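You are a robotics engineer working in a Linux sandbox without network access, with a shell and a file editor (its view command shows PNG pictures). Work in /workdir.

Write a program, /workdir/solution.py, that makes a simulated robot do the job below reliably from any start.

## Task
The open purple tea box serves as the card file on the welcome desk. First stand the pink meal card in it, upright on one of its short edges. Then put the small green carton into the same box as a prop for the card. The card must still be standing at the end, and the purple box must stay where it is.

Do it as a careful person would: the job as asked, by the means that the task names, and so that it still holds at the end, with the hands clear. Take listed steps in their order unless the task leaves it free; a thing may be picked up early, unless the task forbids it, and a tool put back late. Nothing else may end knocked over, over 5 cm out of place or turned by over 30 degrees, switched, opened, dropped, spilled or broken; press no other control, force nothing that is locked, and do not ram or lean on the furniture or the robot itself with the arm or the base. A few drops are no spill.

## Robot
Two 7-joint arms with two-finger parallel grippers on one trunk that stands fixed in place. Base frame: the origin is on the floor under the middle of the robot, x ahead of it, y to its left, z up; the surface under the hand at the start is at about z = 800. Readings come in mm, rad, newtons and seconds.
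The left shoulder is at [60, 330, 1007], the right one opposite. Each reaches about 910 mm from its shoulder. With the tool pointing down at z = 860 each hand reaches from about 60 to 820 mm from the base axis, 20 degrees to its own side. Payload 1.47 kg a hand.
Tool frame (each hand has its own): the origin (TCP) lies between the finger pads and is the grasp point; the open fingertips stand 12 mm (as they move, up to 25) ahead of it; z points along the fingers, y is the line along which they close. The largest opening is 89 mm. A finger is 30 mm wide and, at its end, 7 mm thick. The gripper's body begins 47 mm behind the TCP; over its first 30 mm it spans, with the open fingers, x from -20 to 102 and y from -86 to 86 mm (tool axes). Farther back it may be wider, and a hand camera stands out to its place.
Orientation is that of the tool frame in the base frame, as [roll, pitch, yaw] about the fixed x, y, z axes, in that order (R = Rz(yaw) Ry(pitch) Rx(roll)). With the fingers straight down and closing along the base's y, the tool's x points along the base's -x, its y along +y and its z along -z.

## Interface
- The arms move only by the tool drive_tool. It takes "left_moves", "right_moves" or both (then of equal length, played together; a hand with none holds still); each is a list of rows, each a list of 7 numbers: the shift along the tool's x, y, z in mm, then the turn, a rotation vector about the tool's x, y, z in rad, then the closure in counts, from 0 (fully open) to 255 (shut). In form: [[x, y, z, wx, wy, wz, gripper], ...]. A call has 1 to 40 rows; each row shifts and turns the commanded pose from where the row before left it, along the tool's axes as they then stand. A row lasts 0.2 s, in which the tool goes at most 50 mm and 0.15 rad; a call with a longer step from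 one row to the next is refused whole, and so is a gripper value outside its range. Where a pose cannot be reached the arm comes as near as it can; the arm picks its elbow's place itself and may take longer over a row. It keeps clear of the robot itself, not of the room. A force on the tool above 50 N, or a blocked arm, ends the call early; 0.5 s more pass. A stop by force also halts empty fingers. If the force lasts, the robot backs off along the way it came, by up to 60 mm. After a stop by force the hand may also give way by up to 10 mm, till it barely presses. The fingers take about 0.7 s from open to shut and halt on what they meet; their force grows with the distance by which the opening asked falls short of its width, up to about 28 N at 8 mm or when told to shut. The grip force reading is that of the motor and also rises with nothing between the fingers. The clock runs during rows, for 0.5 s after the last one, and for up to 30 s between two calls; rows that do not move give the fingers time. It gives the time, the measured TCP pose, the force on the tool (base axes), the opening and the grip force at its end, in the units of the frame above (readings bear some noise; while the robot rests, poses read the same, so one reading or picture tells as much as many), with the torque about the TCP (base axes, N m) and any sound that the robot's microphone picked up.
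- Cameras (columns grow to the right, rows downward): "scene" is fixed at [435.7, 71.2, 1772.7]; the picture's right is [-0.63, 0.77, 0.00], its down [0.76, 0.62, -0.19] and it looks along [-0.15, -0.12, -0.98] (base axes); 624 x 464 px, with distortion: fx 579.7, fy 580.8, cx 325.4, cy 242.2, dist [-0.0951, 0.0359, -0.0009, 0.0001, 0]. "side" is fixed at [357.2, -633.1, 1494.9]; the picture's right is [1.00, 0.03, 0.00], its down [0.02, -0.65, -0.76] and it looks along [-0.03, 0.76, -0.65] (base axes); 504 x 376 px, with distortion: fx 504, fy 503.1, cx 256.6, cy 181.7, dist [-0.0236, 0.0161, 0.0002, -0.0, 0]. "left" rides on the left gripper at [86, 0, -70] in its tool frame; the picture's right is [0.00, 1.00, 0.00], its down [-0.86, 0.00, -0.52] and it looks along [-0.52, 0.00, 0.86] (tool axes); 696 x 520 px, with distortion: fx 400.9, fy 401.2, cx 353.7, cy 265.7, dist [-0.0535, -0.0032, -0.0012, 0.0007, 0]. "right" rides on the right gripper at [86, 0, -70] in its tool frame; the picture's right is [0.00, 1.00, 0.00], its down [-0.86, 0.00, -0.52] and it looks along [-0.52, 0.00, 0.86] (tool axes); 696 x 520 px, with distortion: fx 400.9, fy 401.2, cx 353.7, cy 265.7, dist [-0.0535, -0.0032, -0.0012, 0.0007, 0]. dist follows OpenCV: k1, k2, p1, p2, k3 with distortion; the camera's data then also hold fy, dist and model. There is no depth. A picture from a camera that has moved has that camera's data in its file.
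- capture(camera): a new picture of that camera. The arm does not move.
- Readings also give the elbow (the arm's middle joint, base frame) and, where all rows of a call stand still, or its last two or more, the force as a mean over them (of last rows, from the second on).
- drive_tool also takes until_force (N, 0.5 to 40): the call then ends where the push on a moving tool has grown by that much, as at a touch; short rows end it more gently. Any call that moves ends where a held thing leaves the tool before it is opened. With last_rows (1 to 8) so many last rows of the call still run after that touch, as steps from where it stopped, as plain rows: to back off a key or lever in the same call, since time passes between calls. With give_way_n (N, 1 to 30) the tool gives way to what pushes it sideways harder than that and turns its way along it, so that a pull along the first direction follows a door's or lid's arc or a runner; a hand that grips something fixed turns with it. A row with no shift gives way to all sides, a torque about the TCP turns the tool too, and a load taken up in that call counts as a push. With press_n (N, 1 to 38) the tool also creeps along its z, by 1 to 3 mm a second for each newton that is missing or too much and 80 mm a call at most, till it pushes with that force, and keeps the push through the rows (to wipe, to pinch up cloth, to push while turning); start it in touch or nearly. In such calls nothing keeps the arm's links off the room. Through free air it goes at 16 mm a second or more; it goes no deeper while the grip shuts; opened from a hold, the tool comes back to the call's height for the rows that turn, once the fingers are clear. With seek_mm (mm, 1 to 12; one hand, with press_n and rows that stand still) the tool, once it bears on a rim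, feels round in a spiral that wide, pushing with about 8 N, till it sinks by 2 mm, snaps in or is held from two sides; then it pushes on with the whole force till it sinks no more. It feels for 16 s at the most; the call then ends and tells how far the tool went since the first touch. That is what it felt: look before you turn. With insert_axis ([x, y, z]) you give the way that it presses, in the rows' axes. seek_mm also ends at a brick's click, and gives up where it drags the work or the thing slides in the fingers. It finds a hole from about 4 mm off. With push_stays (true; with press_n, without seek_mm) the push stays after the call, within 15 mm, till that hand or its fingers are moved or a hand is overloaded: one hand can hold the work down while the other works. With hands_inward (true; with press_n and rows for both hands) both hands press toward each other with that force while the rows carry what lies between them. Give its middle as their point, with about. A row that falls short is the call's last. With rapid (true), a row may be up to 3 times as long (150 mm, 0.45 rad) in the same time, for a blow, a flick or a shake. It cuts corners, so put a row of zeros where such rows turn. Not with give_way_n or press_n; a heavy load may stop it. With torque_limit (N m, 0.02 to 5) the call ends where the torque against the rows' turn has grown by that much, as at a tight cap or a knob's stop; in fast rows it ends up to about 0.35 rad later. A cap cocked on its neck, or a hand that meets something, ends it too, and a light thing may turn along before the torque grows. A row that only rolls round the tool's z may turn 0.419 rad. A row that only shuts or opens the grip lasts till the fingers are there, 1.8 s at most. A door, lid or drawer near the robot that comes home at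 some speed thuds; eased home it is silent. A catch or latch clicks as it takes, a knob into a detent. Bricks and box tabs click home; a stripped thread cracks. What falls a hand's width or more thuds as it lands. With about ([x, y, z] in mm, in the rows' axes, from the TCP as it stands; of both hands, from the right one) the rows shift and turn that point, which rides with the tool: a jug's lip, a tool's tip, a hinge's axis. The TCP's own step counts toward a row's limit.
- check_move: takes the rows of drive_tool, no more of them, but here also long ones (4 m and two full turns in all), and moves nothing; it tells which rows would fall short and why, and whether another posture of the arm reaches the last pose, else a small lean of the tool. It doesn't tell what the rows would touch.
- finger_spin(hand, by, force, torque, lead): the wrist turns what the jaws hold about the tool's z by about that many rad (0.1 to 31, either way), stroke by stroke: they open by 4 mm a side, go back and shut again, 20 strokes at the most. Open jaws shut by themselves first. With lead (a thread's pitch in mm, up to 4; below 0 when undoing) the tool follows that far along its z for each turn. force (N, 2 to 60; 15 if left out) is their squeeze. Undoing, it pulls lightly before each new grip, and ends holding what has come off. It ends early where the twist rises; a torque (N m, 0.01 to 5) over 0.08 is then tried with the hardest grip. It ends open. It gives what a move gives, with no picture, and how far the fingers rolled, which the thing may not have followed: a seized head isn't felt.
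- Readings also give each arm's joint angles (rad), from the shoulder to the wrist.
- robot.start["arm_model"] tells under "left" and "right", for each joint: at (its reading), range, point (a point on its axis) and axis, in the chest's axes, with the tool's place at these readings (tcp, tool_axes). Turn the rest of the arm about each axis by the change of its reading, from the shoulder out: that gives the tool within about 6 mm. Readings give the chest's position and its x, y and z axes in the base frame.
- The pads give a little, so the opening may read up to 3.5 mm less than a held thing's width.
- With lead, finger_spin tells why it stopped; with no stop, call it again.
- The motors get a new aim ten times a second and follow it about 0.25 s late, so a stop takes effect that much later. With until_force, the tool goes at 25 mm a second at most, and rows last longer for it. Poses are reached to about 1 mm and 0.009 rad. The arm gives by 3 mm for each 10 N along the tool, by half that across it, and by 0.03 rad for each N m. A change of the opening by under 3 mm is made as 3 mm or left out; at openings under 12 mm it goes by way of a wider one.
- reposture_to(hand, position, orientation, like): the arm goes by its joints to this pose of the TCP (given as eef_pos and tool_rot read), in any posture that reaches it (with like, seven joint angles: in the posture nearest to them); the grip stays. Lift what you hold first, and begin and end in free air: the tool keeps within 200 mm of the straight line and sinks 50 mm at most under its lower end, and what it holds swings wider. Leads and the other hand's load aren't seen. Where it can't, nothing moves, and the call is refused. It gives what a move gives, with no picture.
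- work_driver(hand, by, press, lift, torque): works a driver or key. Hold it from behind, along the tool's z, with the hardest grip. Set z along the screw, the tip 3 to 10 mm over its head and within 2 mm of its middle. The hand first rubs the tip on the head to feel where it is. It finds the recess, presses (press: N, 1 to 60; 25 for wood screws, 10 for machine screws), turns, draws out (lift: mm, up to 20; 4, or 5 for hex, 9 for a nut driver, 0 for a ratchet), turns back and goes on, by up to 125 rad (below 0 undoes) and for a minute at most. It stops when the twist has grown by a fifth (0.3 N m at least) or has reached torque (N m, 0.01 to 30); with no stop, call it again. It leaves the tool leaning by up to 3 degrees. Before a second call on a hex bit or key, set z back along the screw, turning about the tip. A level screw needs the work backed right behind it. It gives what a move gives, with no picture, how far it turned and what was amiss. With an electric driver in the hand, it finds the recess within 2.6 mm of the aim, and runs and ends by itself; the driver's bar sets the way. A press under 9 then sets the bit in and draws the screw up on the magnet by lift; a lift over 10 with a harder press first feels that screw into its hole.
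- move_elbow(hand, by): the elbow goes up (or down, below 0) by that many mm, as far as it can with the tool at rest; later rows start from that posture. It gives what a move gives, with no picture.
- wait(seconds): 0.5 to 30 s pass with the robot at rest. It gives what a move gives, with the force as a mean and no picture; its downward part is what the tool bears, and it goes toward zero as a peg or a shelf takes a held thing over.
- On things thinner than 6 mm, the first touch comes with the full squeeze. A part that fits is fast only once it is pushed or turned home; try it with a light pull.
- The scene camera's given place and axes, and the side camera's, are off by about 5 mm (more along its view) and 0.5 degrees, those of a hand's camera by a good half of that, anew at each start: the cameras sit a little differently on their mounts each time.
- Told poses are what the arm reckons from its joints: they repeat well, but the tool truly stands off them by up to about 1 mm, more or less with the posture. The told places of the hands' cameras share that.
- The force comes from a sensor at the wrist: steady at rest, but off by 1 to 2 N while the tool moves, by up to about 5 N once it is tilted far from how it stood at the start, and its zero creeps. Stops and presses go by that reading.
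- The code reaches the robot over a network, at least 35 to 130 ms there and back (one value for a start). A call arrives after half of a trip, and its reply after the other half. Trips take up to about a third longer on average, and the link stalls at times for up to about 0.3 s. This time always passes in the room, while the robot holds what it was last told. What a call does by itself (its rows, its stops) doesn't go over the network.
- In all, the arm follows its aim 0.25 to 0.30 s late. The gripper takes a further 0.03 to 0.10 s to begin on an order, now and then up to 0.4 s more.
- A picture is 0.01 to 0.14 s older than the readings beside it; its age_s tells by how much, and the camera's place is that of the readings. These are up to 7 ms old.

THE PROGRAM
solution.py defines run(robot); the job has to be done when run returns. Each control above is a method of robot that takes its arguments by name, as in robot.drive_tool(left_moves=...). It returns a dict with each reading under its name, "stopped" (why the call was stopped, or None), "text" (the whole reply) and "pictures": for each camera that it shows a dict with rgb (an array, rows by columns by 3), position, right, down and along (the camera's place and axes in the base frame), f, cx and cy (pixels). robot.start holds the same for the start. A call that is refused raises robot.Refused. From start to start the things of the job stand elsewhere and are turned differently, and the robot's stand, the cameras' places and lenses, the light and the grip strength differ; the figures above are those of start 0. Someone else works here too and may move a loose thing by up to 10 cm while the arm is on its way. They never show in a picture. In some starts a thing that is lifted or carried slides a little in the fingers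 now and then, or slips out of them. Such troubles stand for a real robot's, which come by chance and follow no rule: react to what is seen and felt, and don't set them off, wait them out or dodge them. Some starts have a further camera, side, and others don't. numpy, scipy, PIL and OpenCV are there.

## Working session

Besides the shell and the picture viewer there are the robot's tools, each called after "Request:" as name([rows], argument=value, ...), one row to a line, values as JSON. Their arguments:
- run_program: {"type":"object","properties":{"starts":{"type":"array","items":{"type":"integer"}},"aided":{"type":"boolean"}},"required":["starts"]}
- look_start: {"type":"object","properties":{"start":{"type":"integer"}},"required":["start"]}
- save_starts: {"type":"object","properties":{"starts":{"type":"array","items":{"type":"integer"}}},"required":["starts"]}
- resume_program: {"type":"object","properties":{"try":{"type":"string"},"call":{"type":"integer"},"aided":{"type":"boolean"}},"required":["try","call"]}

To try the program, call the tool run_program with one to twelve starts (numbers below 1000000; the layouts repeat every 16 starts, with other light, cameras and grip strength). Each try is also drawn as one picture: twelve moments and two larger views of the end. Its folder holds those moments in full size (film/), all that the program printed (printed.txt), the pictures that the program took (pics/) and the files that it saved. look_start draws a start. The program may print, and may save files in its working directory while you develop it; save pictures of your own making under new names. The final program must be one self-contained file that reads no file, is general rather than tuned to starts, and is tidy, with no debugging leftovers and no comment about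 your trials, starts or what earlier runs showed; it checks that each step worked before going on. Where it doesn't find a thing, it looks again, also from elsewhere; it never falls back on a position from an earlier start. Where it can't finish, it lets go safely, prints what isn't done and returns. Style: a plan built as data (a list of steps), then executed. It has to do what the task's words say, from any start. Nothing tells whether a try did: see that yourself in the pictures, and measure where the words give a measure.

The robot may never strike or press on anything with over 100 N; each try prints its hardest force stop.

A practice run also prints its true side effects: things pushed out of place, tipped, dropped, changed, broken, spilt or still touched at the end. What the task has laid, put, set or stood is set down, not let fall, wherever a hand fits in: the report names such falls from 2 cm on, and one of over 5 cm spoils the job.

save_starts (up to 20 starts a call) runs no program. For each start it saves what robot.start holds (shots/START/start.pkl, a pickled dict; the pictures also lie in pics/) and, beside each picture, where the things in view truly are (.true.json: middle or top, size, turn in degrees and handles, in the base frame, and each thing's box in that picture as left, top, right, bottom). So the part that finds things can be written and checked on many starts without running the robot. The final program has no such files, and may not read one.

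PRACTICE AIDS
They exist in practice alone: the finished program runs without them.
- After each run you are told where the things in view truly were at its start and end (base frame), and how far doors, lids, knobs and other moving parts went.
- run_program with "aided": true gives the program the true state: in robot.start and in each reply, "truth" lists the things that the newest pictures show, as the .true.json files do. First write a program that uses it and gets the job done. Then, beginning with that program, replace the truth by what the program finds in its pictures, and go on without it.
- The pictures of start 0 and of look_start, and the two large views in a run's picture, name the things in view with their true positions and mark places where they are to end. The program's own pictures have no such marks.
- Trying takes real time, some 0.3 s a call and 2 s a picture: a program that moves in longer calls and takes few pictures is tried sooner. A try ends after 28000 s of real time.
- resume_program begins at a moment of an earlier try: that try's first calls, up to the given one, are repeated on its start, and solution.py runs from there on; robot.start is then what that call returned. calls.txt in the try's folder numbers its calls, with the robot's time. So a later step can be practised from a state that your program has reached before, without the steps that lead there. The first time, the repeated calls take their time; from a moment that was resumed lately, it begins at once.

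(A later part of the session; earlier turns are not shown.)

```bash
cd /workdir && ls && wc -l src/*.py && cat src/a_head.py && cat src/b_vision.py
```

```text
__pycache__
build.sh
cal.pkl
data.py
e1.py
e2.py
e3.py
e4.py
e5.py
e6.py
e7.py
e8.py
ed.py
geo.py
k1.py
k2.py
kin.py
lg.sh
mv.py
off.py
old_d1.py
p1.py
p2.py
pc.py
pics
res.py
runs
shots
sm.py
solution.py
src
src_v1
start0
t.py
t1.py
t2.py
t3.py
t4.py
t5.py
t6.py
t7.py
t8.py
t9.py
truth.py
v0.py
v1.py
v2.py
v3.py
v4.py
v5.py
v6.py
v7.py
xlib.py
  143 src/a_head.py
  380 src/b_vision.py
  215 src/c_hand.py
  251 src/d_plan.py
  442 src/e_job.py
   56 src/f_run.py
  100 src/z_debug.py
 1587 total
"""Stands the meal card in the tea box and puts the green carton beside it as a prop.

Lengths are in mm, angles in rad, forces in N. Poses are 4 x 4 matrices in the base frame.
"""
import copy
import itertools
from typing import Callable, NamedTuple

import cv2
import numpy as np
from scipy import ndimage
from scipy.optimize import least_squares, minimize
from scipy.spatial.transform import Rotation

X, Y, Z = np.eye(3)
DEGREE = np.pi / 180

DESK = 800.0
MAX_OPENING = 88.8
EMPTY_HEIGHT, CARD_HEIGHT = DESK + 205, DESK + 226  # of the TCP, at which a hand passes over everything
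HOPELESS = -500.0  # the merit of a way that the arm cannot go


class Thing(NamedTuple):
    name: str
    colour: str
    size: tuple
    outline: tuple  # the size by which it shows, less its rounded edges


CARD = Thing("card", "pink", (127.0, 76.0, 2.0), (127.0, 76.0, 2.0))
BOX = Thing("box", "purple", (140.0, 66.0, 78.0), (132.0, 58.0, 75.0))
CARTON = Thing("carton", "green", (88.0, 24.0, 72.0), (85.0, 21.0, 70.0))

# The box's bright rim, from the box's middle. It lies off centre, since one long wall leans in.
RIM_X, RIM_Y, RIM_Z = (-63.4, 62.3), (-23.3, 28.0), 40.3
EDGE_STEP = 3  # between the points at which edges are looked for

# The room in the box, from the box's middle.
END_WALL, SIDE_WALL, FLOOR, BRIM = 60.5, 27.3, -36.0, 39.0

# The card is slid under the fingertips until it juts out over the desk's edge, and is taken there.
SHIFT_LEAD, TURN_LEAD = 1.04, 1.19  # the fingertips' motion over that of the card, which lags
LEDGE = 12.0  # how far its middle stays inside the edge
PICK_ANGLE = 34 * DEGREE  # the least by which the hand must point outward to keep its wrist off the robot
PICK_ANGLE_SLACK = 9 * DEGREE  # by which the card's long axis may differ from that
PICK_SLOPE, PICK_OPENING = 12 * DEGREE, 36.0
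CARD_REACH = 124.0  # from the TCP to the held card's foot

# The card stands toward one end of the box and leans on a long wall; the carton blocks its foot.
CARD_ALONG, CARD_ASIDE, CARD_LEAN = 18.5, 17.0, 6 * DEGREE
CARTON_DEPTH = 12.0  # of the grip, since only the fingers' thin tips fit into the box beside the carton
TIP_DEPTH = 7.5  # how far the fingertips may go under the rim
CARTON_SQUEEZE = (3.0, 0.0, -4.0)  # the openings, less its width, by which the fingers close gently on the carton


class Trouble(Exception):
    """A step did not work out; it may be tried again."""


# ---------------------------------------------------------------- geometry

def pose(position=(0, 0, 0), axes=np.eye(3)):
    matrix = np.eye(4)
    matrix[:3, :3], matrix[:3, 3] = axes, position
    return matrix


def shift(x=0.0, y=0.0, z=0.0):
    return pose((x, y, z))


def turn(axis, angle):
    return pose(axes=Rotation.from_rotvec(axis * angle).as_matrix())


def nudge(six):
    return pose(six[:3], Rotation.from_rotvec(six[3:]).as_matrix())


def inverse(matrix):
    return pose(-matrix[:3, :3].T @ matrix[:3, 3], matrix[:3, :3].T)


def apply(matrix, points):
    return np.asarray(points, float) @ matrix[:3, :3].T + matrix[:3, 3]


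def rotation_between(a, b):
    """The rotation vector, in base axes, that takes pose a's axes to pose b's."""
    return Rotation.from_matrix(b[:3, :3] @ a[:3, :3].T).as_rotvec()


def apart(a, b):
    """Distance and angle between two poses."""
    return np.linalg.norm(a[:3, 3] - b[:3, 3]), np.linalg.norm(rotation_between(a, b))


def close(a, b, distance, angle):
    return np.all(np.less(apart(a, b), (distance, angle)))


def heading(matrix):
    return np.arctan2(matrix[1, 0], matrix[0, 0])


def wrap(angle, period=2 * np.pi):
    return (angle + period / 2) % period - period / 2


def level(position, yaw):
    return pose(position) @ turn(Z, yaw)


def raised(matrix, height):
    return shift(z=max(0.0, height - matrix[2, 3])) @ matrix


def pointing_down(position, yaw):
    """A tool pose with the fingers down; the hand's camera looks toward yaw."""
    return level(position, yaw) @ turn(Y, np.pi)


def part_way(a, b, part, long_way=False):
    rotation = rotation_between(a, b)
    if long_way:
        rotation *= 1 - 2 * np.pi / np.linalg.norm(rotation)
    return pose(a[:3, 3] + part * (b - a)[:3, 3], Rotation.from_rotvec(part * rotation).as_matrix() @ a[:3, :3])


def between(a, b, step, swing, long_way=False):
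    """The poses that lead from a to b in even steps of at most step and swing."""
    distance, angle = apart(a, b)
    count = int(np.ceil(max(distance / step, (2 * np.pi - angle if long_way else angle) / swing, 1)))
    return [part_way(a, b, (index + 1) / count, long_way) for index in range(count)]


def lattice(xs, ys, zs):
    return np.array(list(itertools.product(xs, ys, zs)), float)


def corners(size):
    return lattice(*[(-side / 2, side / 2) for side in size])


# ---------------------------------------------------------------- seeing

def sample(image, pixels):
    """The image's values at these pixels, and zero outside it."""
    flat = np.float32(pixels).reshape(-1, 1, 2)
    parts = np.split(flat, range(30000, len(flat), 30000))
    values = np.concatenate([cv2.remap(image, part, None, cv2.INTER_LINEAR) for part in parts])
    return values.reshape(pixels.shape[:-1] + image.shape[2:])


def square(side):
    return np.ones((side, side), np.uint8)


class View:
    """A picture with its camera, and masks of the colours that matter in it."""

    def __init__(self, picture, error=np.eye(4)):
        axes = np.column_stack([picture[name] for name in ("right", "down", "along")])
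        self.camera = pose(picture["position"], axes) @ error
        self.focal = np.array([picture["f"], picture.get("fy", picture["f"])])
        self.middle = np.array([picture["cx"], picture["cy"]])
        self.dist = np.array(picture.get("dist", np.zeros(5)), float)
        self.rgb = cv2.GaussianBlur(np.float32(picture["rgb"]), (0, 0), 0.7)
        brightness = np.log(self.rgb.mean(axis=-1) + 6)
        self.detail = cv2.GaussianBlur(brightness, (0, 0), 1.2) - cv2.GaussianBlur(brightness, (0, 0), 3.5)
        logs = np.log(cv2.GaussianBlur(self.rgb, (0, 0), 0.8) + 6)
        red, blue, light = logs[..., 0] - logs[..., 1], logs[..., 2] - logs[..., 1], logs.mean(axis=-1)
        pink = (red > 0.22) & (blue > -0.06) & (red + blue > 0.3) & (blue < 0.7 * red) & (light > 3.3)
        self.colours = {
            "pink": cv2.morphologyEx(np.uint8(pink), cv2.MORPH_OPEN, square(5)),
            "purple": np.uint8((red > 0.25) & (blue > 0.3) & (blue > 0.7 * red)),
            "green": np.uint8((red < -0.06) & (blue < -0.12) & (red + blue < -0.3) & (light > 2.6)),
            "wood": self.desk_colour(red + 1j * blue, light),
        }

    def desk_colour(self, tint, light):
        """A mask of what has the tint and lightness that prevail on the desk."""
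        spots = self.project(lattice(np.arange(300, 700, 10), np.arange(-400, 400, 10), [DESK]))
        usual = sample(np.dstack([tint.real, tint.imag, light]), spots)
        usual = usual[(usual[:, 0] > 0.15) & (usual[:, 1] < -0.1)]
        if len(usual) < 30:
            return np.zeros(light.shape, np.uint8)
        red, blue, usual_light = np.median(usual, axis=0)
        ratio = tint / (red + 1j * blue)
        like = (ratio.real > 0.62) & (ratio.real < 1.6) & (np.abs(ratio.imag) < 0.18)
        return cv2.medianBlur(np.uint8(like & (np.abs(light - usual_light + 0.1) < 0.7)), 5)

    def corrected(self, error):
        twin = copy.copy(self)
        twin.camera = self.camera @ error
        return twin

    def project(self, points, error=np.eye(4)):
        local = apply(inverse(self.camera @ error), points)
        x, y = np.moveaxis(local[..., :2] / np.maximum(local[..., 2:], 1e-3), -1, 0)
        k1, k2, p1, p2, k3 = self.dist
        r2 = np.minimum(x * x + y * y, 2.0)
        gain = 1 + r2 * (k1 + r2 * (k2 + r2 * k3))
        bent = np.stack([x * gain + 2 * p1 * x * y + p2 * (r2 + 2 * x * x),
                         y * gain + 2 * p2 * x * y + p1 * (r2 + 2 * y * y)], axis=-1)
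        return np.clip(bent * self.focal + self.middle, -5000, 5000)

    def on_level(self, pixels, height):
        """Where the rays through these pixels meet a level plane."""
        bent = ((np.asarray(pixels, float) - self.middle) / self.focal).reshape(-1, 1, 2)
        straight = cv2.undistortPoints(bent, np.eye(3), self.dist).reshape(-1, 2)
        rays = np.c_[straight, np.ones(len(straight))] @ self.camera[:3, :3].T
        return self.camera[:3, 3] + rays * (height - self.camera[2, 3]) / np.minimum(rays[:, 2:], -1e-3)

    def shows(self, colour, points):
        return sample(self.colours[colour], self.project(points)) > 0


def outline(thing, eye):
    """Points on the edges that bound a thing as seen from eye, and their edges' directions.

    The carton's ends bear white labels, so the edges of an end that is in view are left out.
    """
    half, found = np.array(thing.outline) / 2, []
    for along, a, b in ((0, 1, 2), (1, 0, 2), (2, 0, 1)):
        for side_a, side_b in itertools.product((-1, 1), repeat=2):
            sees_a, sees_b = side_a * eye[a] > half[a], side_b * eye[b] > half[b]
            if sees_a != sees_b and not (thing is CARTON and a == 0 and sees_a):
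                for run in np.arange(4 - half[along], half[along] - 3.9, EDGE_STEP):
                    point = np.zeros(3)
                    point[[along, a, b]] = run, side_a * half[a], side_b * half[b]
                    found.append((point, np.eye(3)[along]))
    return np.array(found).transpose(1, 0, 2)


def rim():
    """Points on the box's rim, and its directions there."""
    sides = lattice(np.arange(-54, 55, EDGE_STEP), RIM_Y, [RIM_Z])
    ends = lattice(RIM_X, np.arange(-16, 21, EDGE_STEP), [RIM_Z])
    return np.r_[sides, ends], np.array([X] * len(sides) + [Y] * len(ends))


def match_edges(view, thing, place, reach, above):
    """Looks across those of a thing's edges that lie above a height, up to reach pixels off, for where they show.

    The box shows by its rim, a thin bright line; the others by where their colour ends.
    Gives the edge points that were found, their directions, and the normals and pixels in the picture.
    """
    points, directions = rim() if thing is BOX else outline(thing, apply(inverse(place), view.camera[:3, 3]))
    spots = view.project(apply(place, points))
    tangents = view.project(apply(place, points + directions)) - spots
    normals = tangents[:, ::-1] * (1, -1) / (np.linalg.norm(tangents, axis=1, keepdims=True) + 1e-9)
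    normals *= np.sign(np.sum((spots - spots.mean(axis=0)) * normals, axis=1))[:, None]
    lines = spots[:, None] + np.arange(-reach - 5, reach + 5.1, 0.5)[:, None] * normals[:, None]

    def ahead(values, pixels):
        return np.roll(values, -int(2 * pixels), axis=1)
    rgb = sample(view.rgb, lines)
    inside = sample(np.ones_like(view.colours["wood"]), lines) > 0
    if thing is BOX:
        light = np.log(rgb.mean(axis=-1) + 6)
        strength = (light - np.maximum(ahead(light, 3.5), ahead(light, -3.5))) / 0.1
    else:
        own = sample(view.colours[thing.colour], lines) > 0
        change = np.linalg.norm(ahead(rgb, 1) - ahead(rgb, -1), axis=-1)
        strength = change / 8 * ((ahead(own, -3) | ahead(own, -5)) & ~ahead(own, 4))
    strength = strength * (ahead(inside, 4) & ahead(inside, -4))
    rows, best = np.arange(len(lines)), 10 + np.argmax(strength[:, 10:-10], axis=1)
    before, peak, after = (strength[rows, best + step] for step in (-1, 0, 1))
    part = np.clip((after - before) / np.maximum(4 * peak - 2 * before - 2 * after, 1e-6), -0.5, 0.5)
    pixels = lines[rows, best] + 0.5 * part[:, None] * normals
    found = (peak > 1) & (peak >= before) & (peak >= after) & (apply(place, points)[:, 2] > above)
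    return points[found], directions[found], normals[found], pixels[found]


class Fit(NamedTuple):
    place: np.ndarray
    camera_error: np.ndarray
    support: np.ndarray  # mm of well-matched edge, by view and by the thing's axis that it runs along

    @property
    def sound(self):
        """Every view backs the fit, and edges of two directions pin it down."""
        return self.support.sum(axis=1).min() >= 60 and np.sort(self.support.sum(axis=0))[1] >= 9


def fit(views, thing, place, freedom=None, camera_freedom=np.zeros(6), reaches=(14, 8, 5, 3), above=0.0):
    """Fits a thing's pose to its edges and, where that is left free, the views' common camera error.

    A freedom holds the expected errors of a pose along and about its own axes.
    Without one the thing may slide and turn on the desk.
    """
    up = np.abs(place[2, :3]).round()
    spread = np.r_[np.r_[10 * (1 - up), 0.15 * up] if freedom is None else freedom, camera_freedom]
    free = spread > 0

    def unpack(guess):
        twelve = np.zeros(12)
        twelve[free] = guess * spread[free]
        return place @ nudge(twelve[:6]), nudge(twelve[6:])

    def misses(guess):
        trial, error = unpack(guess)
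        return [np.sum((view.project(apply(trial, points), error) - pixels) * normals, axis=1)
                for view, (points, _, normals, pixels) in zip(views, matches)]

    def costs(guess):
        miss = np.concatenate(misses(guess)) / slack
        return np.r_[0.5 * slack * np.sign(miss) * np.sqrt(np.log1p(miss ** 2)), guess]

    guess = np.zeros(free.sum())
    for reach in reaches:
        trial, error = unpack(guess)
        matches = [match_edges(view.corrected(error), thing, trial, reach, above) for view in views]
        slack = max(reach / 4, 0.7 if thing is CARD else 2.0)
        guess = least_squares(costs, guess, max_nfev=20).x
    support = [EDGE_STEP * match[1][np.abs(miss) < 1 + 0.7 * slack].sum(axis=0)
               for match, miss in zip(matches, misses(guess))]
    return Fit(*unpack(guess), np.array(support))


def best_fit(fits):
    """The pose of the best backed of some fits, or None if none is sound."""
    sound = [one for one in fits if one.sound]
    return max(sound, key=lambda one: one.support.sum()).place if sound else None


def patch(view, thing):
    """The hull of the largest patch of a thing's colour over the desk, or None."""
    own = view.colours[thing.colour]
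    gap = int(10 * view.focal[0] / (view.camera[2, 3] - DESK)) | 1
    count, labels = cv2.connectedComponents(cv2.morphologyEx(own, cv2.MORPH_CLOSE, square(gap)))
    areas = np.bincount(labels[own > 0], minlength=count)
    for label in np.argsort(-areas)[:4]:
        if areas[label] > 40:
            hull = cv2.convexHull(cv2.findNonZero(np.uint8(labels == label))).reshape(-1, 2)
            spots = view.on_level(hull, DESK + thing.size[2] / 2)[:, :2]
            x, y = spots.mean(axis=0)
            if 200 < x < 800 and abs(y) < 600 and max(cv2.minAreaRect(np.float32(spots))[1]) > 45:
                return np.float32(hull)
    return None


def whereabouts(view, thing):
    """Roughly where a thing is, by its colour alone, or None."""
    hull = patch(view, thing)
    if hull is None:
        return None
    return view.on_level(cv2.minAreaRect(hull)[0], DESK + thing.size[2] / 2)[0]


def likeness(view, hull, thing, place, hidden=0.0):
    """How well a thing at this place would cover a patch: their overlap over their union.

    Of what the thing covers beyond the patch, a share may be put down to its being hidden.
    """
    points = corners(thing.outline)
    if thing is BOX:
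        facing = apply(inverse(place), view.camera[:3, 3])[:2] / points[:, :2]
        points = points[(facing >= min(1, facing.max())).any(axis=1)]
    shape = cv2.convexHull(np.float32(view.project(apply(place, points))))
    common = cv2.intersectConvexConvex(shape, hull)[0]
    return common / (cv2.contourArea(hull) + (1 - hidden) * (cv2.contourArea(shape) - common) + 1e-6)


def descend(cost, guess, step, tolerance):
    """The least cost near a guess, and where it lies."""
    simplex = guess + step * np.eye(len(guess) + 1, len(guess))
    best = minimize(cost, guess, method="Nelder-Mead",
                    options={"initial_simplex": simplex, "xatol": tolerance, "fatol": 0.002})
    return best.fun, best.x


def leaning_cards(views, hulls, middle):
    """Likely poses of a card that touches the desk and leans on something."""
    def leaning(change):
        place = turn(Z, change[2]) @ turn(Y, change[3]) @ turn(Z, change[4])
        return shift(*middle[:2] + 60 * change[:2], DESK + np.abs(place[2, :3]) @ CARD.size / 2) @ place

    def unlikeness(change):
        return -np.mean([likeness(view, hull, CARD, leaning(change), 0.7) for view, hull in zip(views, hulls)])
    starts = lattice(np.arange(8) * np.pi / 4, (0.5, 1.2), (0, 0.7, np.pi / 2, -0.7))
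    guesses = sorted((descend(unlikeness, np.r_[0, 0, start], 0.3, 0.02) for start in starts), key=lambda one: one[0])
    return [leaning(change) for _, change in guesses[:12]]


def find_resting(views, thing):
    """The pose of a thing that rests on the desk, found with no first guess, or None."""
    hulls = [patch(view, thing) for view in views]
    if any(hull is None for hull in hulls):
        return None
    middle = np.mean([whereabouts(view, thing) for view in views], axis=0)
    faces = [np.eye(4)] + [turn(X, np.pi / 2), turn(Y, np.pi / 2)] * (thing is CARTON)
    guesses = []
    for face, yaw in itertools.product(faces, np.arange(6) * np.pi / 6):
        def resting(change):
            height = DESK + np.abs(face[2, :3]) @ thing.size / 2
            return level((*middle[:2] + 20 * change[:2], height), yaw + 0.3 * change[2]) @ face

        def unlikeness(change):
            return -np.mean([likeness(view, hull, thing, resting(change)) for view, hull in zip(views, hulls)])
        cost, change = descend(unlikeness, np.zeros(3), 1.0, 0.03)
        guesses.append((cost, resting(change)))
    place = min(guesses, key=lambda guess: guess[0])[1]
    starts = lattice((0,), (0, -6, 6), (0, -0.15, 0.15, -0.3, 0.3)) if thing is BOX else [(0, 0, 0)]
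    fits = [fit(views, thing, place @ level((x, y, 0), swing)) for x, y, swing in starts]
    if thing is CARD and len(views) > 1 and fits[0].support.sum(axis=1).min() < 250:
        fits += [fit(views, CARD, guess, (4, 4, 4, 0.06, 0.06, 0.06)) for guess in leaning_cards(views, hulls, middle)]
    return best_fit(fits)


def right_way_round(view, box):
    """Of the two box poses that share a rim, the one whose leaning wall shows from straight above."""
    other = box @ shift(sum(RIM_X), sum(RIM_Y)) @ turn(Z, np.pi)
    strip = lattice(np.arange(-40, 41, 4), RIM_Y[0] - np.arange(1.5, 6), [RIM_Z])
    return max((box, other), key=lambda place: view.shows("purple", apply(place, strip)).mean())


def stands(card):
    return card is not None and abs(card[2, 0]) > 0.6


def stance(box, card):
    """A standing card's foot and its upward direction, in the box's frame."""
    local = inverse(box) @ card
    up = local[:3, 0] * np.sign(local[2, 0])
    return local[:3, 3] - up * CARD.size[0] / 2, up


def standing_cards(box):
    """Poses in which a card may stand in the box, leaning on a long wall."""
    upright = pose((0, 0, CARD.size[0] / 2), np.column_stack([Z, X, Y]))
    for along, aside, lean in lattice(np.arange(-21, 22, 3), np.arange(-30, 25, 3), (1, -1)):
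        slope = np.arctan2(SIDE_WALL - 1 - aside, BRIM - FLOOR)
        yield box @ shift(along, lean * aside, FLOOR) @ turn(X, -lean * slope) @ upright


def find_standing_card(views, box):
    """The pose of the card if it stands in the box, else None. Only its part above the brim counts."""
    heights, widths = np.arange(22, 62, 3), np.arange(-35, 36, 5)
    face, around = lattice(heights, widths, [0]), np.r_[lattice(heights, (-42, 42), [0]), lattice([68], widths, [0])]

    def pinkness(card, points):
        return np.mean([view.shows("pink", apply(card, points)) for view in views])
    guesses = sorted(standing_cards(box), key=lambda card: pinkness(card, around) - pinkness(card, face))[:3]
    facing = [view for view in views if abs(apply(inverse(guesses[0]), view.camera[:3, 3])[2]) > 30] or views
    freedom, brim = (1, 8, 2, 0.06, 0.08, 0.015), box[2, 3] + BRIM
    fits = [fit(facing, CARD, guess, freedom, reaches=(12, 7, 3), above=brim + 4) for guess in guesses]
    return best_fit(one for one in fits if pinkness(one.place, face) > 0.4)


def find_desk_edge(view):
    """The desk's front edge as a pose, x pointing across the desk, from a view toward the robot; or None."""
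    xs, ys = np.arange(150, 450, 0.5), view.camera[1, 3] + np.arange(-200, 201, 4)
    grid = lattice(xs, ys, [DESK]).reshape(len(xs), len(ys), 3)
    pixels = view.project(grid)
    wood, rgb = sample(view.colours["wood"], pixels) > 0, sample(view.rgb, pixels)
    found = []
    for column, y in enumerate(ys):
        runs = np.flatnonzero(np.convolve(wood[:, column], np.ones(30), "valid") == 30)
        if len(runs) and runs[0] > 12 and rgb[runs[0] - 12, column].any():
            near = np.arange(runs[0] - 8, runs[0] + 7)
            change = np.linalg.norm(rgb[near + 1, column] - rgb[near - 1, column], axis=-1)
            if change.max() > 10:
                found.append((y, xs[near[np.argmax(change)]]))
    if len(found) < 20:
        return None
    y, x = np.array(found).T
    lines = [(slope, offset) for slope in np.arange(-0.1, 0.101, 0.01) for offset in np.unique((x - slope * y).round())]
    agree = max((np.abs(x - slope * y - offset) < 2 for slope, offset in lines), key=np.sum)
    if agree.sum() < 20:
        return None
    slope, offset = np.polyfit(y[agree], x[agree], 1)
    return level((offset, 0, DESK), -np.arctan(slope))


def swivel(angle, forward=0.0, down=0.0):
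    """How a held thing has slipped between the pads, in the tool's frame."""
    pads = shift(z=15)
    return shift(forward, 0, down) @ pads @ turn(Y, angle) @ inverse(pads)


def card_slip(view, tool):
    """How the held card has swivelled, or None if it is not there.

    Its own hand's camera sees it edge on, as a thin line that ends at the corner of its foot.
    """
    magenta = view.rgb @ np.float32((1, -2, 1))
    around_corner = lattice([CARD.size[1] / 2], np.arange(-4.5, 4.6, 0.5), CARD_REACH + np.arange(-19.5, 20))
    scores = {}
    for angle in np.arange(-25, 25, 0.25) * DEGREE:
        values = sample(magenta, view.project(apply(tool @ swivel(angle), around_corner))).reshape(-1, 40)
        line = values[4:-4] - (values[:-8] + values[8:]) / 2
        scores[angle] = (line[:, :20].mean(axis=1) - line[:, 20:].mean(axis=1)).max()
    angle = max(scores, key=scores.get)
    return swivel(angle) if scores[angle] > 6 else None


class Skin:
    """The look of the held carton's top and near end, by which it is followed between the fingers."""

    def __init__(self, view, tool, length, height):
        top, end = fingertip(0) - CARTON_DEPTH + 1, 15 - 1.5
        across = np.arange(-7, 7.1, 1)
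        self.faces = [lattice(np.arange(end - 3, end - length + 10, -1), across, [top]),
                      lattice([end], across, np.arange(top + 3, top + height - 6, 1))]
        self.height, self.looks = height, self.read(view, tool, np.eye(4))

    def read(self, view, tool, slip):
        looks = [sample(view.detail, view.project(apply(tool @ slip, face))) for face in self.faces]
        return [(look - look.mean()) / (np.linalg.norm(look - look.mean()) + 1e-6) for look in looks]

    def slip(self, view, tool):
        """How the carton has slipped since it was gripped, or None if it is not there."""
        def unlikeness(change):
            looks = self.read(view, tool, swivel(change[0] * DEGREE, *change[1:]))
            return 0.01 * np.linalg.norm(change) - np.mean([now @ before for now, before in zip(looks, self.looks)])
        guess = np.zeros(3)
        if unlikeness(guess) > -0.8:
            guess = min(lattice(np.arange(-25, 26), (-4, 0, 4), np.arange(-4, 13)), key=unlikeness)
        cost, change = descend(unlikeness, guess, 0.5, 0.1)
        return swivel(change[0] * DEGREE, *change[1:]) if cost < -0.5 else None
```

```bash
cd /workdir && cat src/c_hand.py && cat src/f_run.py && cat src/z_debug.py
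```

```text
# ---------------------------------------------------------------- moving

def fingertip(opening):
    """How far the fingertips stand ahead of the TCP."""
    return 25.4 - 13 * (max(opening - 20, 0) / 69) ** 2


def hand_points(opening):
    """Points on the fingers, their knuckles, the palm and the camera, in the tool's frame."""
    def pair(half):
        return -half, half
    tip = fingertip(opening)
    return np.r_[lattice((-15, 0, 15), pair(opening / 2 + 7), [tip]),
                 lattice((-15, 0, 15), pair(opening / 2 + 14), (tip - 10, tip - 25)),
                 lattice((-15, 0, 15), pair(opening / 2 + 28), [-28]),
                 lattice((-20, 0, 20), np.linspace(*pair(opening / 2 + 42), 9), [-47]),
                 lattice(pair(42), (-35, 0, 35), [-70]),
                 lattice((70, 86, 102), (-18, 0, 18), (-47, -80))]


class Link:
    """Calls the robot and keeps its newest readings."""

    def __init__(self, robot):
        self.robot, self.readings = robot, robot.start

    def call(self, control, **arguments):
        try:
            reply = getattr(self.robot, control)(**arguments)
        except self.robot.Refused as refusal:
            raise Trouble(f"{control} was refused: {refusal}") from None
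        if "left_eef_pos" in reply:
            self.readings = reply
        return reply


class Hand:
    """One arm with its gripper and camera."""

    def __init__(self, link, name):
        self.link, self.name = link, name
        self.side = 1 if name == "left" else -1
        start = link.robot.start
        model = start["arm_model"][name]
        chest = pose(start["chest position"], np.array(start["chest axes"]).T)
        self.model_joints, self.joint_range = np.array(model["at"]), np.array(model["range"])
        self.joint_axes = np.array(model["axis"]) @ chest[:3, :3].T
        self.joint_axes /= np.linalg.norm(self.joint_axes, axis=1, keepdims=True)
        self.joint_points = apply(chest, model["point"])
        self.model_tool = chest @ pose(model["tcp"], np.array(model["tool_axes"]).T)
        self.asked_pose, self.asked_opening = self.pose, MAX_OPENING
        self.camera_error = np.eye(4)
        self.load, self.carrying_height = None, EMPTY_HEIGHT

    def reading(self, name):
        return np.array(self.link.readings[f"{self.name}_{name}"], float)

    @property
    def pose(self):
        return pose(self.reading("eef_pos"), Rotation.from_euler("xyz", self.reading("tool_rot")).as_matrix())

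    @property
    def yaw(self):
        return heading(self.pose) + np.pi

    @property
    def pinches(self):
        """Whether something keeps the fingers from closing as far as asked."""
        return self.reading("width") > self.asked_opening + 1

    @property
    def clear_height(self):
        return EMPTY_HEIGHT if self.load is None else self.carrying_height

    def distance(self, point):
        """How far a point lies from the shoulder, seen from above."""
        return np.linalg.norm((point - self.joint_points[1])[:2])

    def forward(self, joints):
        """The tool's pose and each joint's point and axis at these joint angles."""
        turns = Rotation.from_rotvec(self.joint_axes * (joints - self.model_joints)[:, None]).as_matrix()
        chain, points, axes = np.eye(4), [], []
        for point, axis, rotation in zip(self.joint_points, self.joint_axes, turns):
            points.append(chain[:3, :3] @ point + chain[:3, 3])
            axes.append(chain[:3, :3] @ axis)
            chain = chain @ pose(point - rotation @ point, rotation)
        return chain @ self.model_tool, np.array(points), np.array(axes)

    def rehearse(self, path, joints=None):
        """Follows a path in thought, by the least joint motion, as the arm does.

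        Gives the last joint angles and the ease of the path in rad: the least room to a joint's
        limit or to a stretched arm. It is below zero where the elbow sinks or a pose is missed.
        """
        def least_motion(columns):
            return columns.T @ np.linalg.solve(columns @ columns.T + 1e-3 * np.eye(6), miss)
        joints = self.reading("joint angles") if joints is None else joints
        low, high = self.joint_range.T
        ease = []
        for goal in path:
            free = np.ones(7, bool)
            for _ in range(12):
                tool, points, axes = self.forward(joints)
                miss = np.r_[(goal[:3, 3] - tool[:3, 3]) / 300, rotation_between(tool, goal)]
                if np.linalg.norm(miss) < 3e-3:
                    break
                jacobian = np.vstack([np.cross(axes, tool[:3, 3] - points).T / 300, axes.T])
                wanted = joints + least_motion(jacobian)
                free &= (low < wanted) & (wanted < high)
                change = least_motion(jacobian * free)
                joints = joints + change * min(1, 0.3 / np.abs(change).max())
            else:
                return joints, -9.0
            room = min(*(joints - low), *(high - joints), joints[3] - 0.45) if free.all() else 0.0
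            ease.append(min(max(room, 0.0), (points[3, 2] - points[1, 2] - 40) / 200))
        return joints, min(ease[min(2, len(ease) - 1):])

    def route(self, goal, start=None, joints=None, step=40.0):
        """The path to a goal with its end joints and ease. High up, the wrist may roll the long way round."""
        def option(long_way):
            path = between(start, goal, step, 0.13, long_way)
            return path, *self.rehearse(path, joints)
        start = self.pose if start is None else start
        short = option(False)
        rotation = rotation_between(start, goal)
        high_up = min(start[2, 3], goal[2, 3]) > EMPTY_HEIGHT - 10
        if short[2] < 0.1 and high_up and abs(rotation[2]) > 0.05 + np.linalg.norm(rotation[:2]):
            return max(short, option(True), key=lambda one: one[2])
        return short

    def ease(self, *goals):
        """The least ease on the way to the first of some poses, by way of the clear height, and through the rest."""
        start, joints, least = raised(self.pose, self.clear_height), None, np.inf
        for goal in (raised(goals[0], self.clear_height), *goals):
            _, joints, ease = self.route(goal, start, joints)
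            start, least = goal, min(least, ease)
            if least < 0:
                break
        return least

    def rows(self, path):
        closure = 255 * (1 - self.asked_opening / MAX_OPENING)
        steps = [inverse(a) @ b for a, b in zip([self.asked_pose, *path], path)]
        return [[*map(float, step[:3, 3]), *map(float, rotation_between(np.eye(4), step)),
                 float(np.clip(closure, 0, 255))] for step in steps]

    def reaches(self, path):
        """Asks the robot whether it can follow a path without meeting itself."""
        thinned = path[::-int(np.ceil(len(path) / 40))][::-1]
        reply = self.link.call("check_move", **{f"{self.name}_moves": self.rows(thinned)})
        return "fall short" not in reply["text"]

    def drive(self, path, **options):
        """Plays a path; gives the reason why it was stopped, or None.

        Rows count from the pose last asked for, which is reckoned here and drawn toward the readings.
        """
        rows, stopped = self.rows(path), None
        while rows and not stopped:
            stopped = self.link.call("drive_tool", **{f"{self.name}_moves": rows[:40]}, **options)["stopped"]
            rows = rows[40:]
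        astray = stopped or not close(self.pose, path[-1], 2.5, 0.02)
        self.asked_pose = self.pose if astray else part_way(path[-1], self.pose, 0.25)
        if self.load is not None and not self.pinches:
            lost, self.load = self.load, None
            raise Trouble(f"the {lost.name} has slipped out of the {self.name} hand")
        return stopped

    def move(self, goal, step=40.0):
        """Moves through free air and makes sure that the hand arrives."""
        path, _, ease = self.route(goal, step=step)
        if ease < 0 or not self.reaches(path):
            raise Trouble(f"the {self.name} hand cannot get to {goal[:3, 3].round()}")
        stopped = self.drive(path)
        if not stopped and not close(self.pose, goal, 2.5, 0.02):
            stopped = self.drive(between(self.pose, goal, 10, 0.05))
        if stopped or not close(self.pose, goal, 6, 0.05):
            raise Trouble(f"the {self.name} hand did not arrive: {stopped or 'it fell short'}")

    def feel(self, goal, force, step=3.0):
        """Moves gently toward a goal; tells whether something was touched on the way."""
        return bool(self.drive(between(self.pose, goal, step, 0.02), until_force=force))

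    def grip(self, opening):
        self.asked_opening = opening
        self.drive([self.asked_pose] * 2)

    def take(self, thing, openings, carrying_height):
        """Closes the fingers on a thing, by way of these openings."""
        before = self.asked_opening
        for opening in openings:
            self.grip(opening)
        if not self.pinches or self.reading("width") > self.asked_opening + 7:
            self.grip(before)
            raise Trouble(f"the fingers did not get hold of the {thing.name}")
        self.load, self.carrying_height = thing, carrying_height

    def release(self, opening):
        self.load = None
        self.grip(opening)

    def rise(self, height=None, step=25.0):
        goal = raised(self.pose, height or self.clear_height)
        if apart(self.pose, goal)[0] > 4:
            self.move(goal, step)

    def travel(self, goal, opening=MAX_OPENING):
        """Goes to a pose by way of the clear height, where an empty hand takes on the opening."""
        self.rise()
        if self.load is None:
            self.asked_opening = opening
        if goal[2, 3] < self.clear_height - 4:
            self.move(raised(goal, self.clear_height))
        self.move(goal)


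# ---------------------------------------------------------------- the plan

class Step(NamedTuple):
    name: str
    action: Callable
    back_to: str = ""  # the step to go on from after a trouble; the same one if left empty


PLAN = [
    Step("clear the view", Job.clear_view),
    Step("calibrate the right camera", lambda job: job.calibrate(job.right)),
    Step("find the carton", lambda job: job.locate(CARTON)),
    Step("calibrate the left camera", lambda job: job.calibrate(job.left)),
    Step("find the desk's edge", Job.find_edge),
    Step("find the box", Job.find_box),
    Step("bring the card within grasp", Job.ready_card),
    Step("pick up the card", Job.pick_up_card, "bring the card within grasp"),
    Step("stand the card in the box", Job.stand_card, "bring the card within grasp"),
    Step("check the card", Job.check_card, "bring the card within grasp"),
    Step("pick up the carton", Job.fetch_carton, "check the card"),
    Step("put the carton in the box", Job.put_carton_in, "check the card"),
    Step("check the result", Job.check_result, "check the card"),
    Step("take the hands away", Job.park_hands),
]
TRIES = 8


def attempt(name, action, job):
    """Runs an action; tells whether it went without trouble."""
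    try:
        action(job)
    except Trouble as trouble:
        print(f"{name}: {trouble}")
        return False
    return True


def run(robot):
    job = Job(robot)
    names = [step.name for step in PLAN]
    index, failures = 0, []
    while index < len(PLAN):
        step = PLAN[index]
        if attempt(step.name, step.action, job):
            index += 1
            continue
        failures.append(step.name)
        if failures.count(step.name) == TRIES:
            any(attempt("let go", Job.give_up, job) for _ in range(2))
            print("Not done:", "; ".join(names[index:]))
            return
        any(attempt("get clear", Job.recover, job) for _ in range(2))
        index = names.index(step.back_to or step.name)
    print("The card stands in the box, and the carton props it.")


# ---- development only
import time as _t, warnings; warnings.simplefilter("ignore",UserWarning)
np.set_printoptions(precision=1,suppress=True,linewidth=200)
_LOG=[]
def _log(*a): _LOG.append(' '.join(str(x) for x in a)); open('debug.txt','w').write('\n'.join(_LOG)+'\n')
def _p(m):
    return 'None' if m is None else f"{m[:3,3].round(1)} {Rotation.from_matrix(m[:3,:3]).as_euler('xyz',degrees=True).round(1)}"
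_N={'card':'meal card','box':'tea box','carton':'stock cube box'}
_S={'n':0,'truth':{}}
_call=Link.call
def _c(self,control,**k):
    _S['n']+=1; r=_call(self,control,**k)
    for t in r.get('truth') or []:
        if 'centre' in t: _S['truth'][t['name']]=t
    if control=='drive_tool':
        h='left' if 'left_moves' in k else 'right'
        _log('   ',_S['n'],h[0],len(k[h+'_moves']),{a:b for a,b in k.items() if 'moves' not in a} or '','t',r['clock'],r[h+'_eef_pos'],'w',r[h+'_width'],'F',r[h+'_ft_force'],'el',round(r[h+'_elbow'][2]),(r['stopped'] or '').replace('the force on the tool changed by as much as was asked','TOUCH').split(';')[0][:160])
    elif control=='check_move':
        if 'fall short' in r['text']: _log('   ',_S['n'],'check',r['text'][:300])
    else: _log('   ',_S['n'],control,k)
    return r
Link.call=_c
def _tr(n):
    t=_S['truth'].get(_N[n]); return '' if t is None else f"TRUE {t['centre']} {t.get('yaw')} tilt {t.get('tilt')}"
def _wrap(cls,name,show):
    f=getattr(cls,name) if cls else globals()[name]
    def g(*a,**k):
        t=_t.time(); r=f(*a,**k); _log(' ',name,show(r,*a),f'({_t.time()-t:.1f}s)'); return r
    setattr(cls,name,g) if cls else globals().__setitem__(name,g)
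_wrap(Job,'locate',lambda r,s,th,*a:f'{th.name} {_p(r)} {_tr(th.name)}')
_wrap(Job,'confirm',lambda r,s,th,*a:f'{th.name} {_p(r)} {_tr(th.name)}')
_wrap(Job,'best_seat',lambda r,s,h,*a:f'{h.name} {np.round(r,1)}')
def _st(s,r):
    if r is None: return 'None'
    f,u=stance(s.places[BOX],r); return f"foot {f} lean {np.degrees(np.arcsin(u[:2]))}"
_wrap(Job,'inspect_box',lambda r,s:f"{_st(s,r)} inside {s.carton_inside} {_tr('card')} carton {_tr('carton')}")
_wrap(None,'free_spot',lambda r,*a:_p(r))
_wrap(Job,'take_carton',lambda r,s,h,e:f'{h.name} {e}')
_wrap(Job,'search',lambda r,s,th:f'{th.name} {r}')
_wrap(Job,'slide_card',lambda r,s,sl:f'{sl.hand.name} {sl.opening} {_p(sl.start)} way {sl.way} swing {sl.swing/DEGREE:.0f} cost {sl.cost:.1f}')
_wrap(None,'card_slip',lambda r,*a:f"{_p(r)} {_tr('card')}")
_wrap(Skin,'slip',lambda r,*a:f"{_p(r)} {_tr('carton')}")
_wrap(None,'find_desk_edge',lambda r,*a:_p(r))
_fit=fit
def fit(views,thing,*a,**k):
    r=_fit(views,thing,*a,**k)
    if len(views)==1 or len(k.get('reaches',()))==3 or not r.sound and thing is not BOX and not a[1:]: _log('      fit',thing.name,_p(r.place),r.support.tolist(),r.sound)
    return r
def _step(s):
    def act(job):
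        _log('STEP',s.name,'call',_S['n'],f'real {_t.time()-_T0:.0f}')
        _STATES[_S['n']]=_dump(job,s.name); _pk.dump(_STATES,open('states.pkl','wb'))
        if _SAB and _SAB[0][0]==s.name: _log('SABOTAGE'); _SAB.pop(0)[1](job)
        try: s.action(job)
        except Trouble as e: _log('TROUBLE',e); raise
    return s._replace(action=act)
_T0=_t.time()
import pickle as _pk
_STATES={}; _SAB=[]
_TH={t.name:t for t in (CARD,BOX,CARTON)}
def _dump(j,name):
    st=j.link.robot.start
    return _pk.dumps(dict(step=name,start={k:st[k] for k in ('arm_model','chest position','chest axes')},cams=j.fixed_cameras,
      hands=[(h.camera_error,h.asked_pose,h.asked_opening,h.load and h.load.name) for h in j.hands],places={t.name:p for t,p in j.places.items()},
      edge=j.edge,home=j.box_home,taker=j.taker and j.taker.name,hold=j.hold,skin=j.skin and j.skin.__dict__,inside=j.carton_inside))
def _resume(blob,call):
    d=_pk.loads(blob); init=Job.__init__; _S['n']=call
    def new(j,robot):
        robot.start.update(d['start']); robot.start['pictures']={c:None for c in d['cams']}
        if 'left_eef_pos' not in robot.start: robot.start.update({k:v for k,v in robot.wait(seconds=.5).items() if k!='pictures'})
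        init(j,robot)
        for h,(e,p,o,l) in zip(j.hands,d['hands']): h.camera_error,h.asked_pose,h.asked_opening,h.load=e,p,o,_TH.get(l)
        j.places={_TH[n]:p for n,p in d['places'].items()}; j.edge,j.box_home,j.hold,j.carton_inside=d['edge'],d['home'],d['hold'],d['inside']
        j.taker=d['taker'] and getattr(j,d['taker'])
        if d['skin']: j.skin=Skin.__new__(Skin); j.skin.__dict__=d['skin']
        j.overview=j.look_wide()
        if not any(h.load for h in j.hands) and 'pick up the card'!=d['step']: j.clear_view()
        names=[s.name for s in PLAN]
        for k in range(names.index(d['step'])):
            def skip(job,a=PLAN[k].action,first=[1]):
                if not _S.get('live'): return
                a(job)
            PLAN[k]=PLAN[k]._replace(action=skip)
        k=names.index(d['step']); a=PLAN[k].action
        def go(job): _S['live']=1; a(job)
        PLAN[k]=PLAN[k]._replace(action=go)
    Job.__init__=new
def _tip(job):
    c=job.locate(CARTON); h=job.use(job.hand_for(c[:3,3])); n=c[:3,1]*np.sign(c[1,1])*-np.sign(c[1,3]-job.places[BOX][1,3])*-1
    yaw=min((heading(c),heading(c)+np.pi),key=lambda y:abs(wrap(y-h.side*np.pi/2)))
    p=pointing_down((*(c[:3,3]-35*n)[:2],DESK+85),yaw); h.travel(p,0); h.drive(between(p,shift(*(50*n))@p,5,.1)); h.rise()
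def _drop(thing):
    def f(job):
        h=job.holder(thing); h.asked_opening+=15; h.drive([h.asked_pose]*3) if 0 else None
        h.link.call('drive_tool',**{h.name+'_moves':h.rows([h.asked_pose]*3)}); h.asked_opening-=15
        h.link.call('drive_tool',**{h.name+'_moves':h.rows([h.asked_pose]*3)})
    return f
PLAN=[_step(s) for s in PLAN]
```

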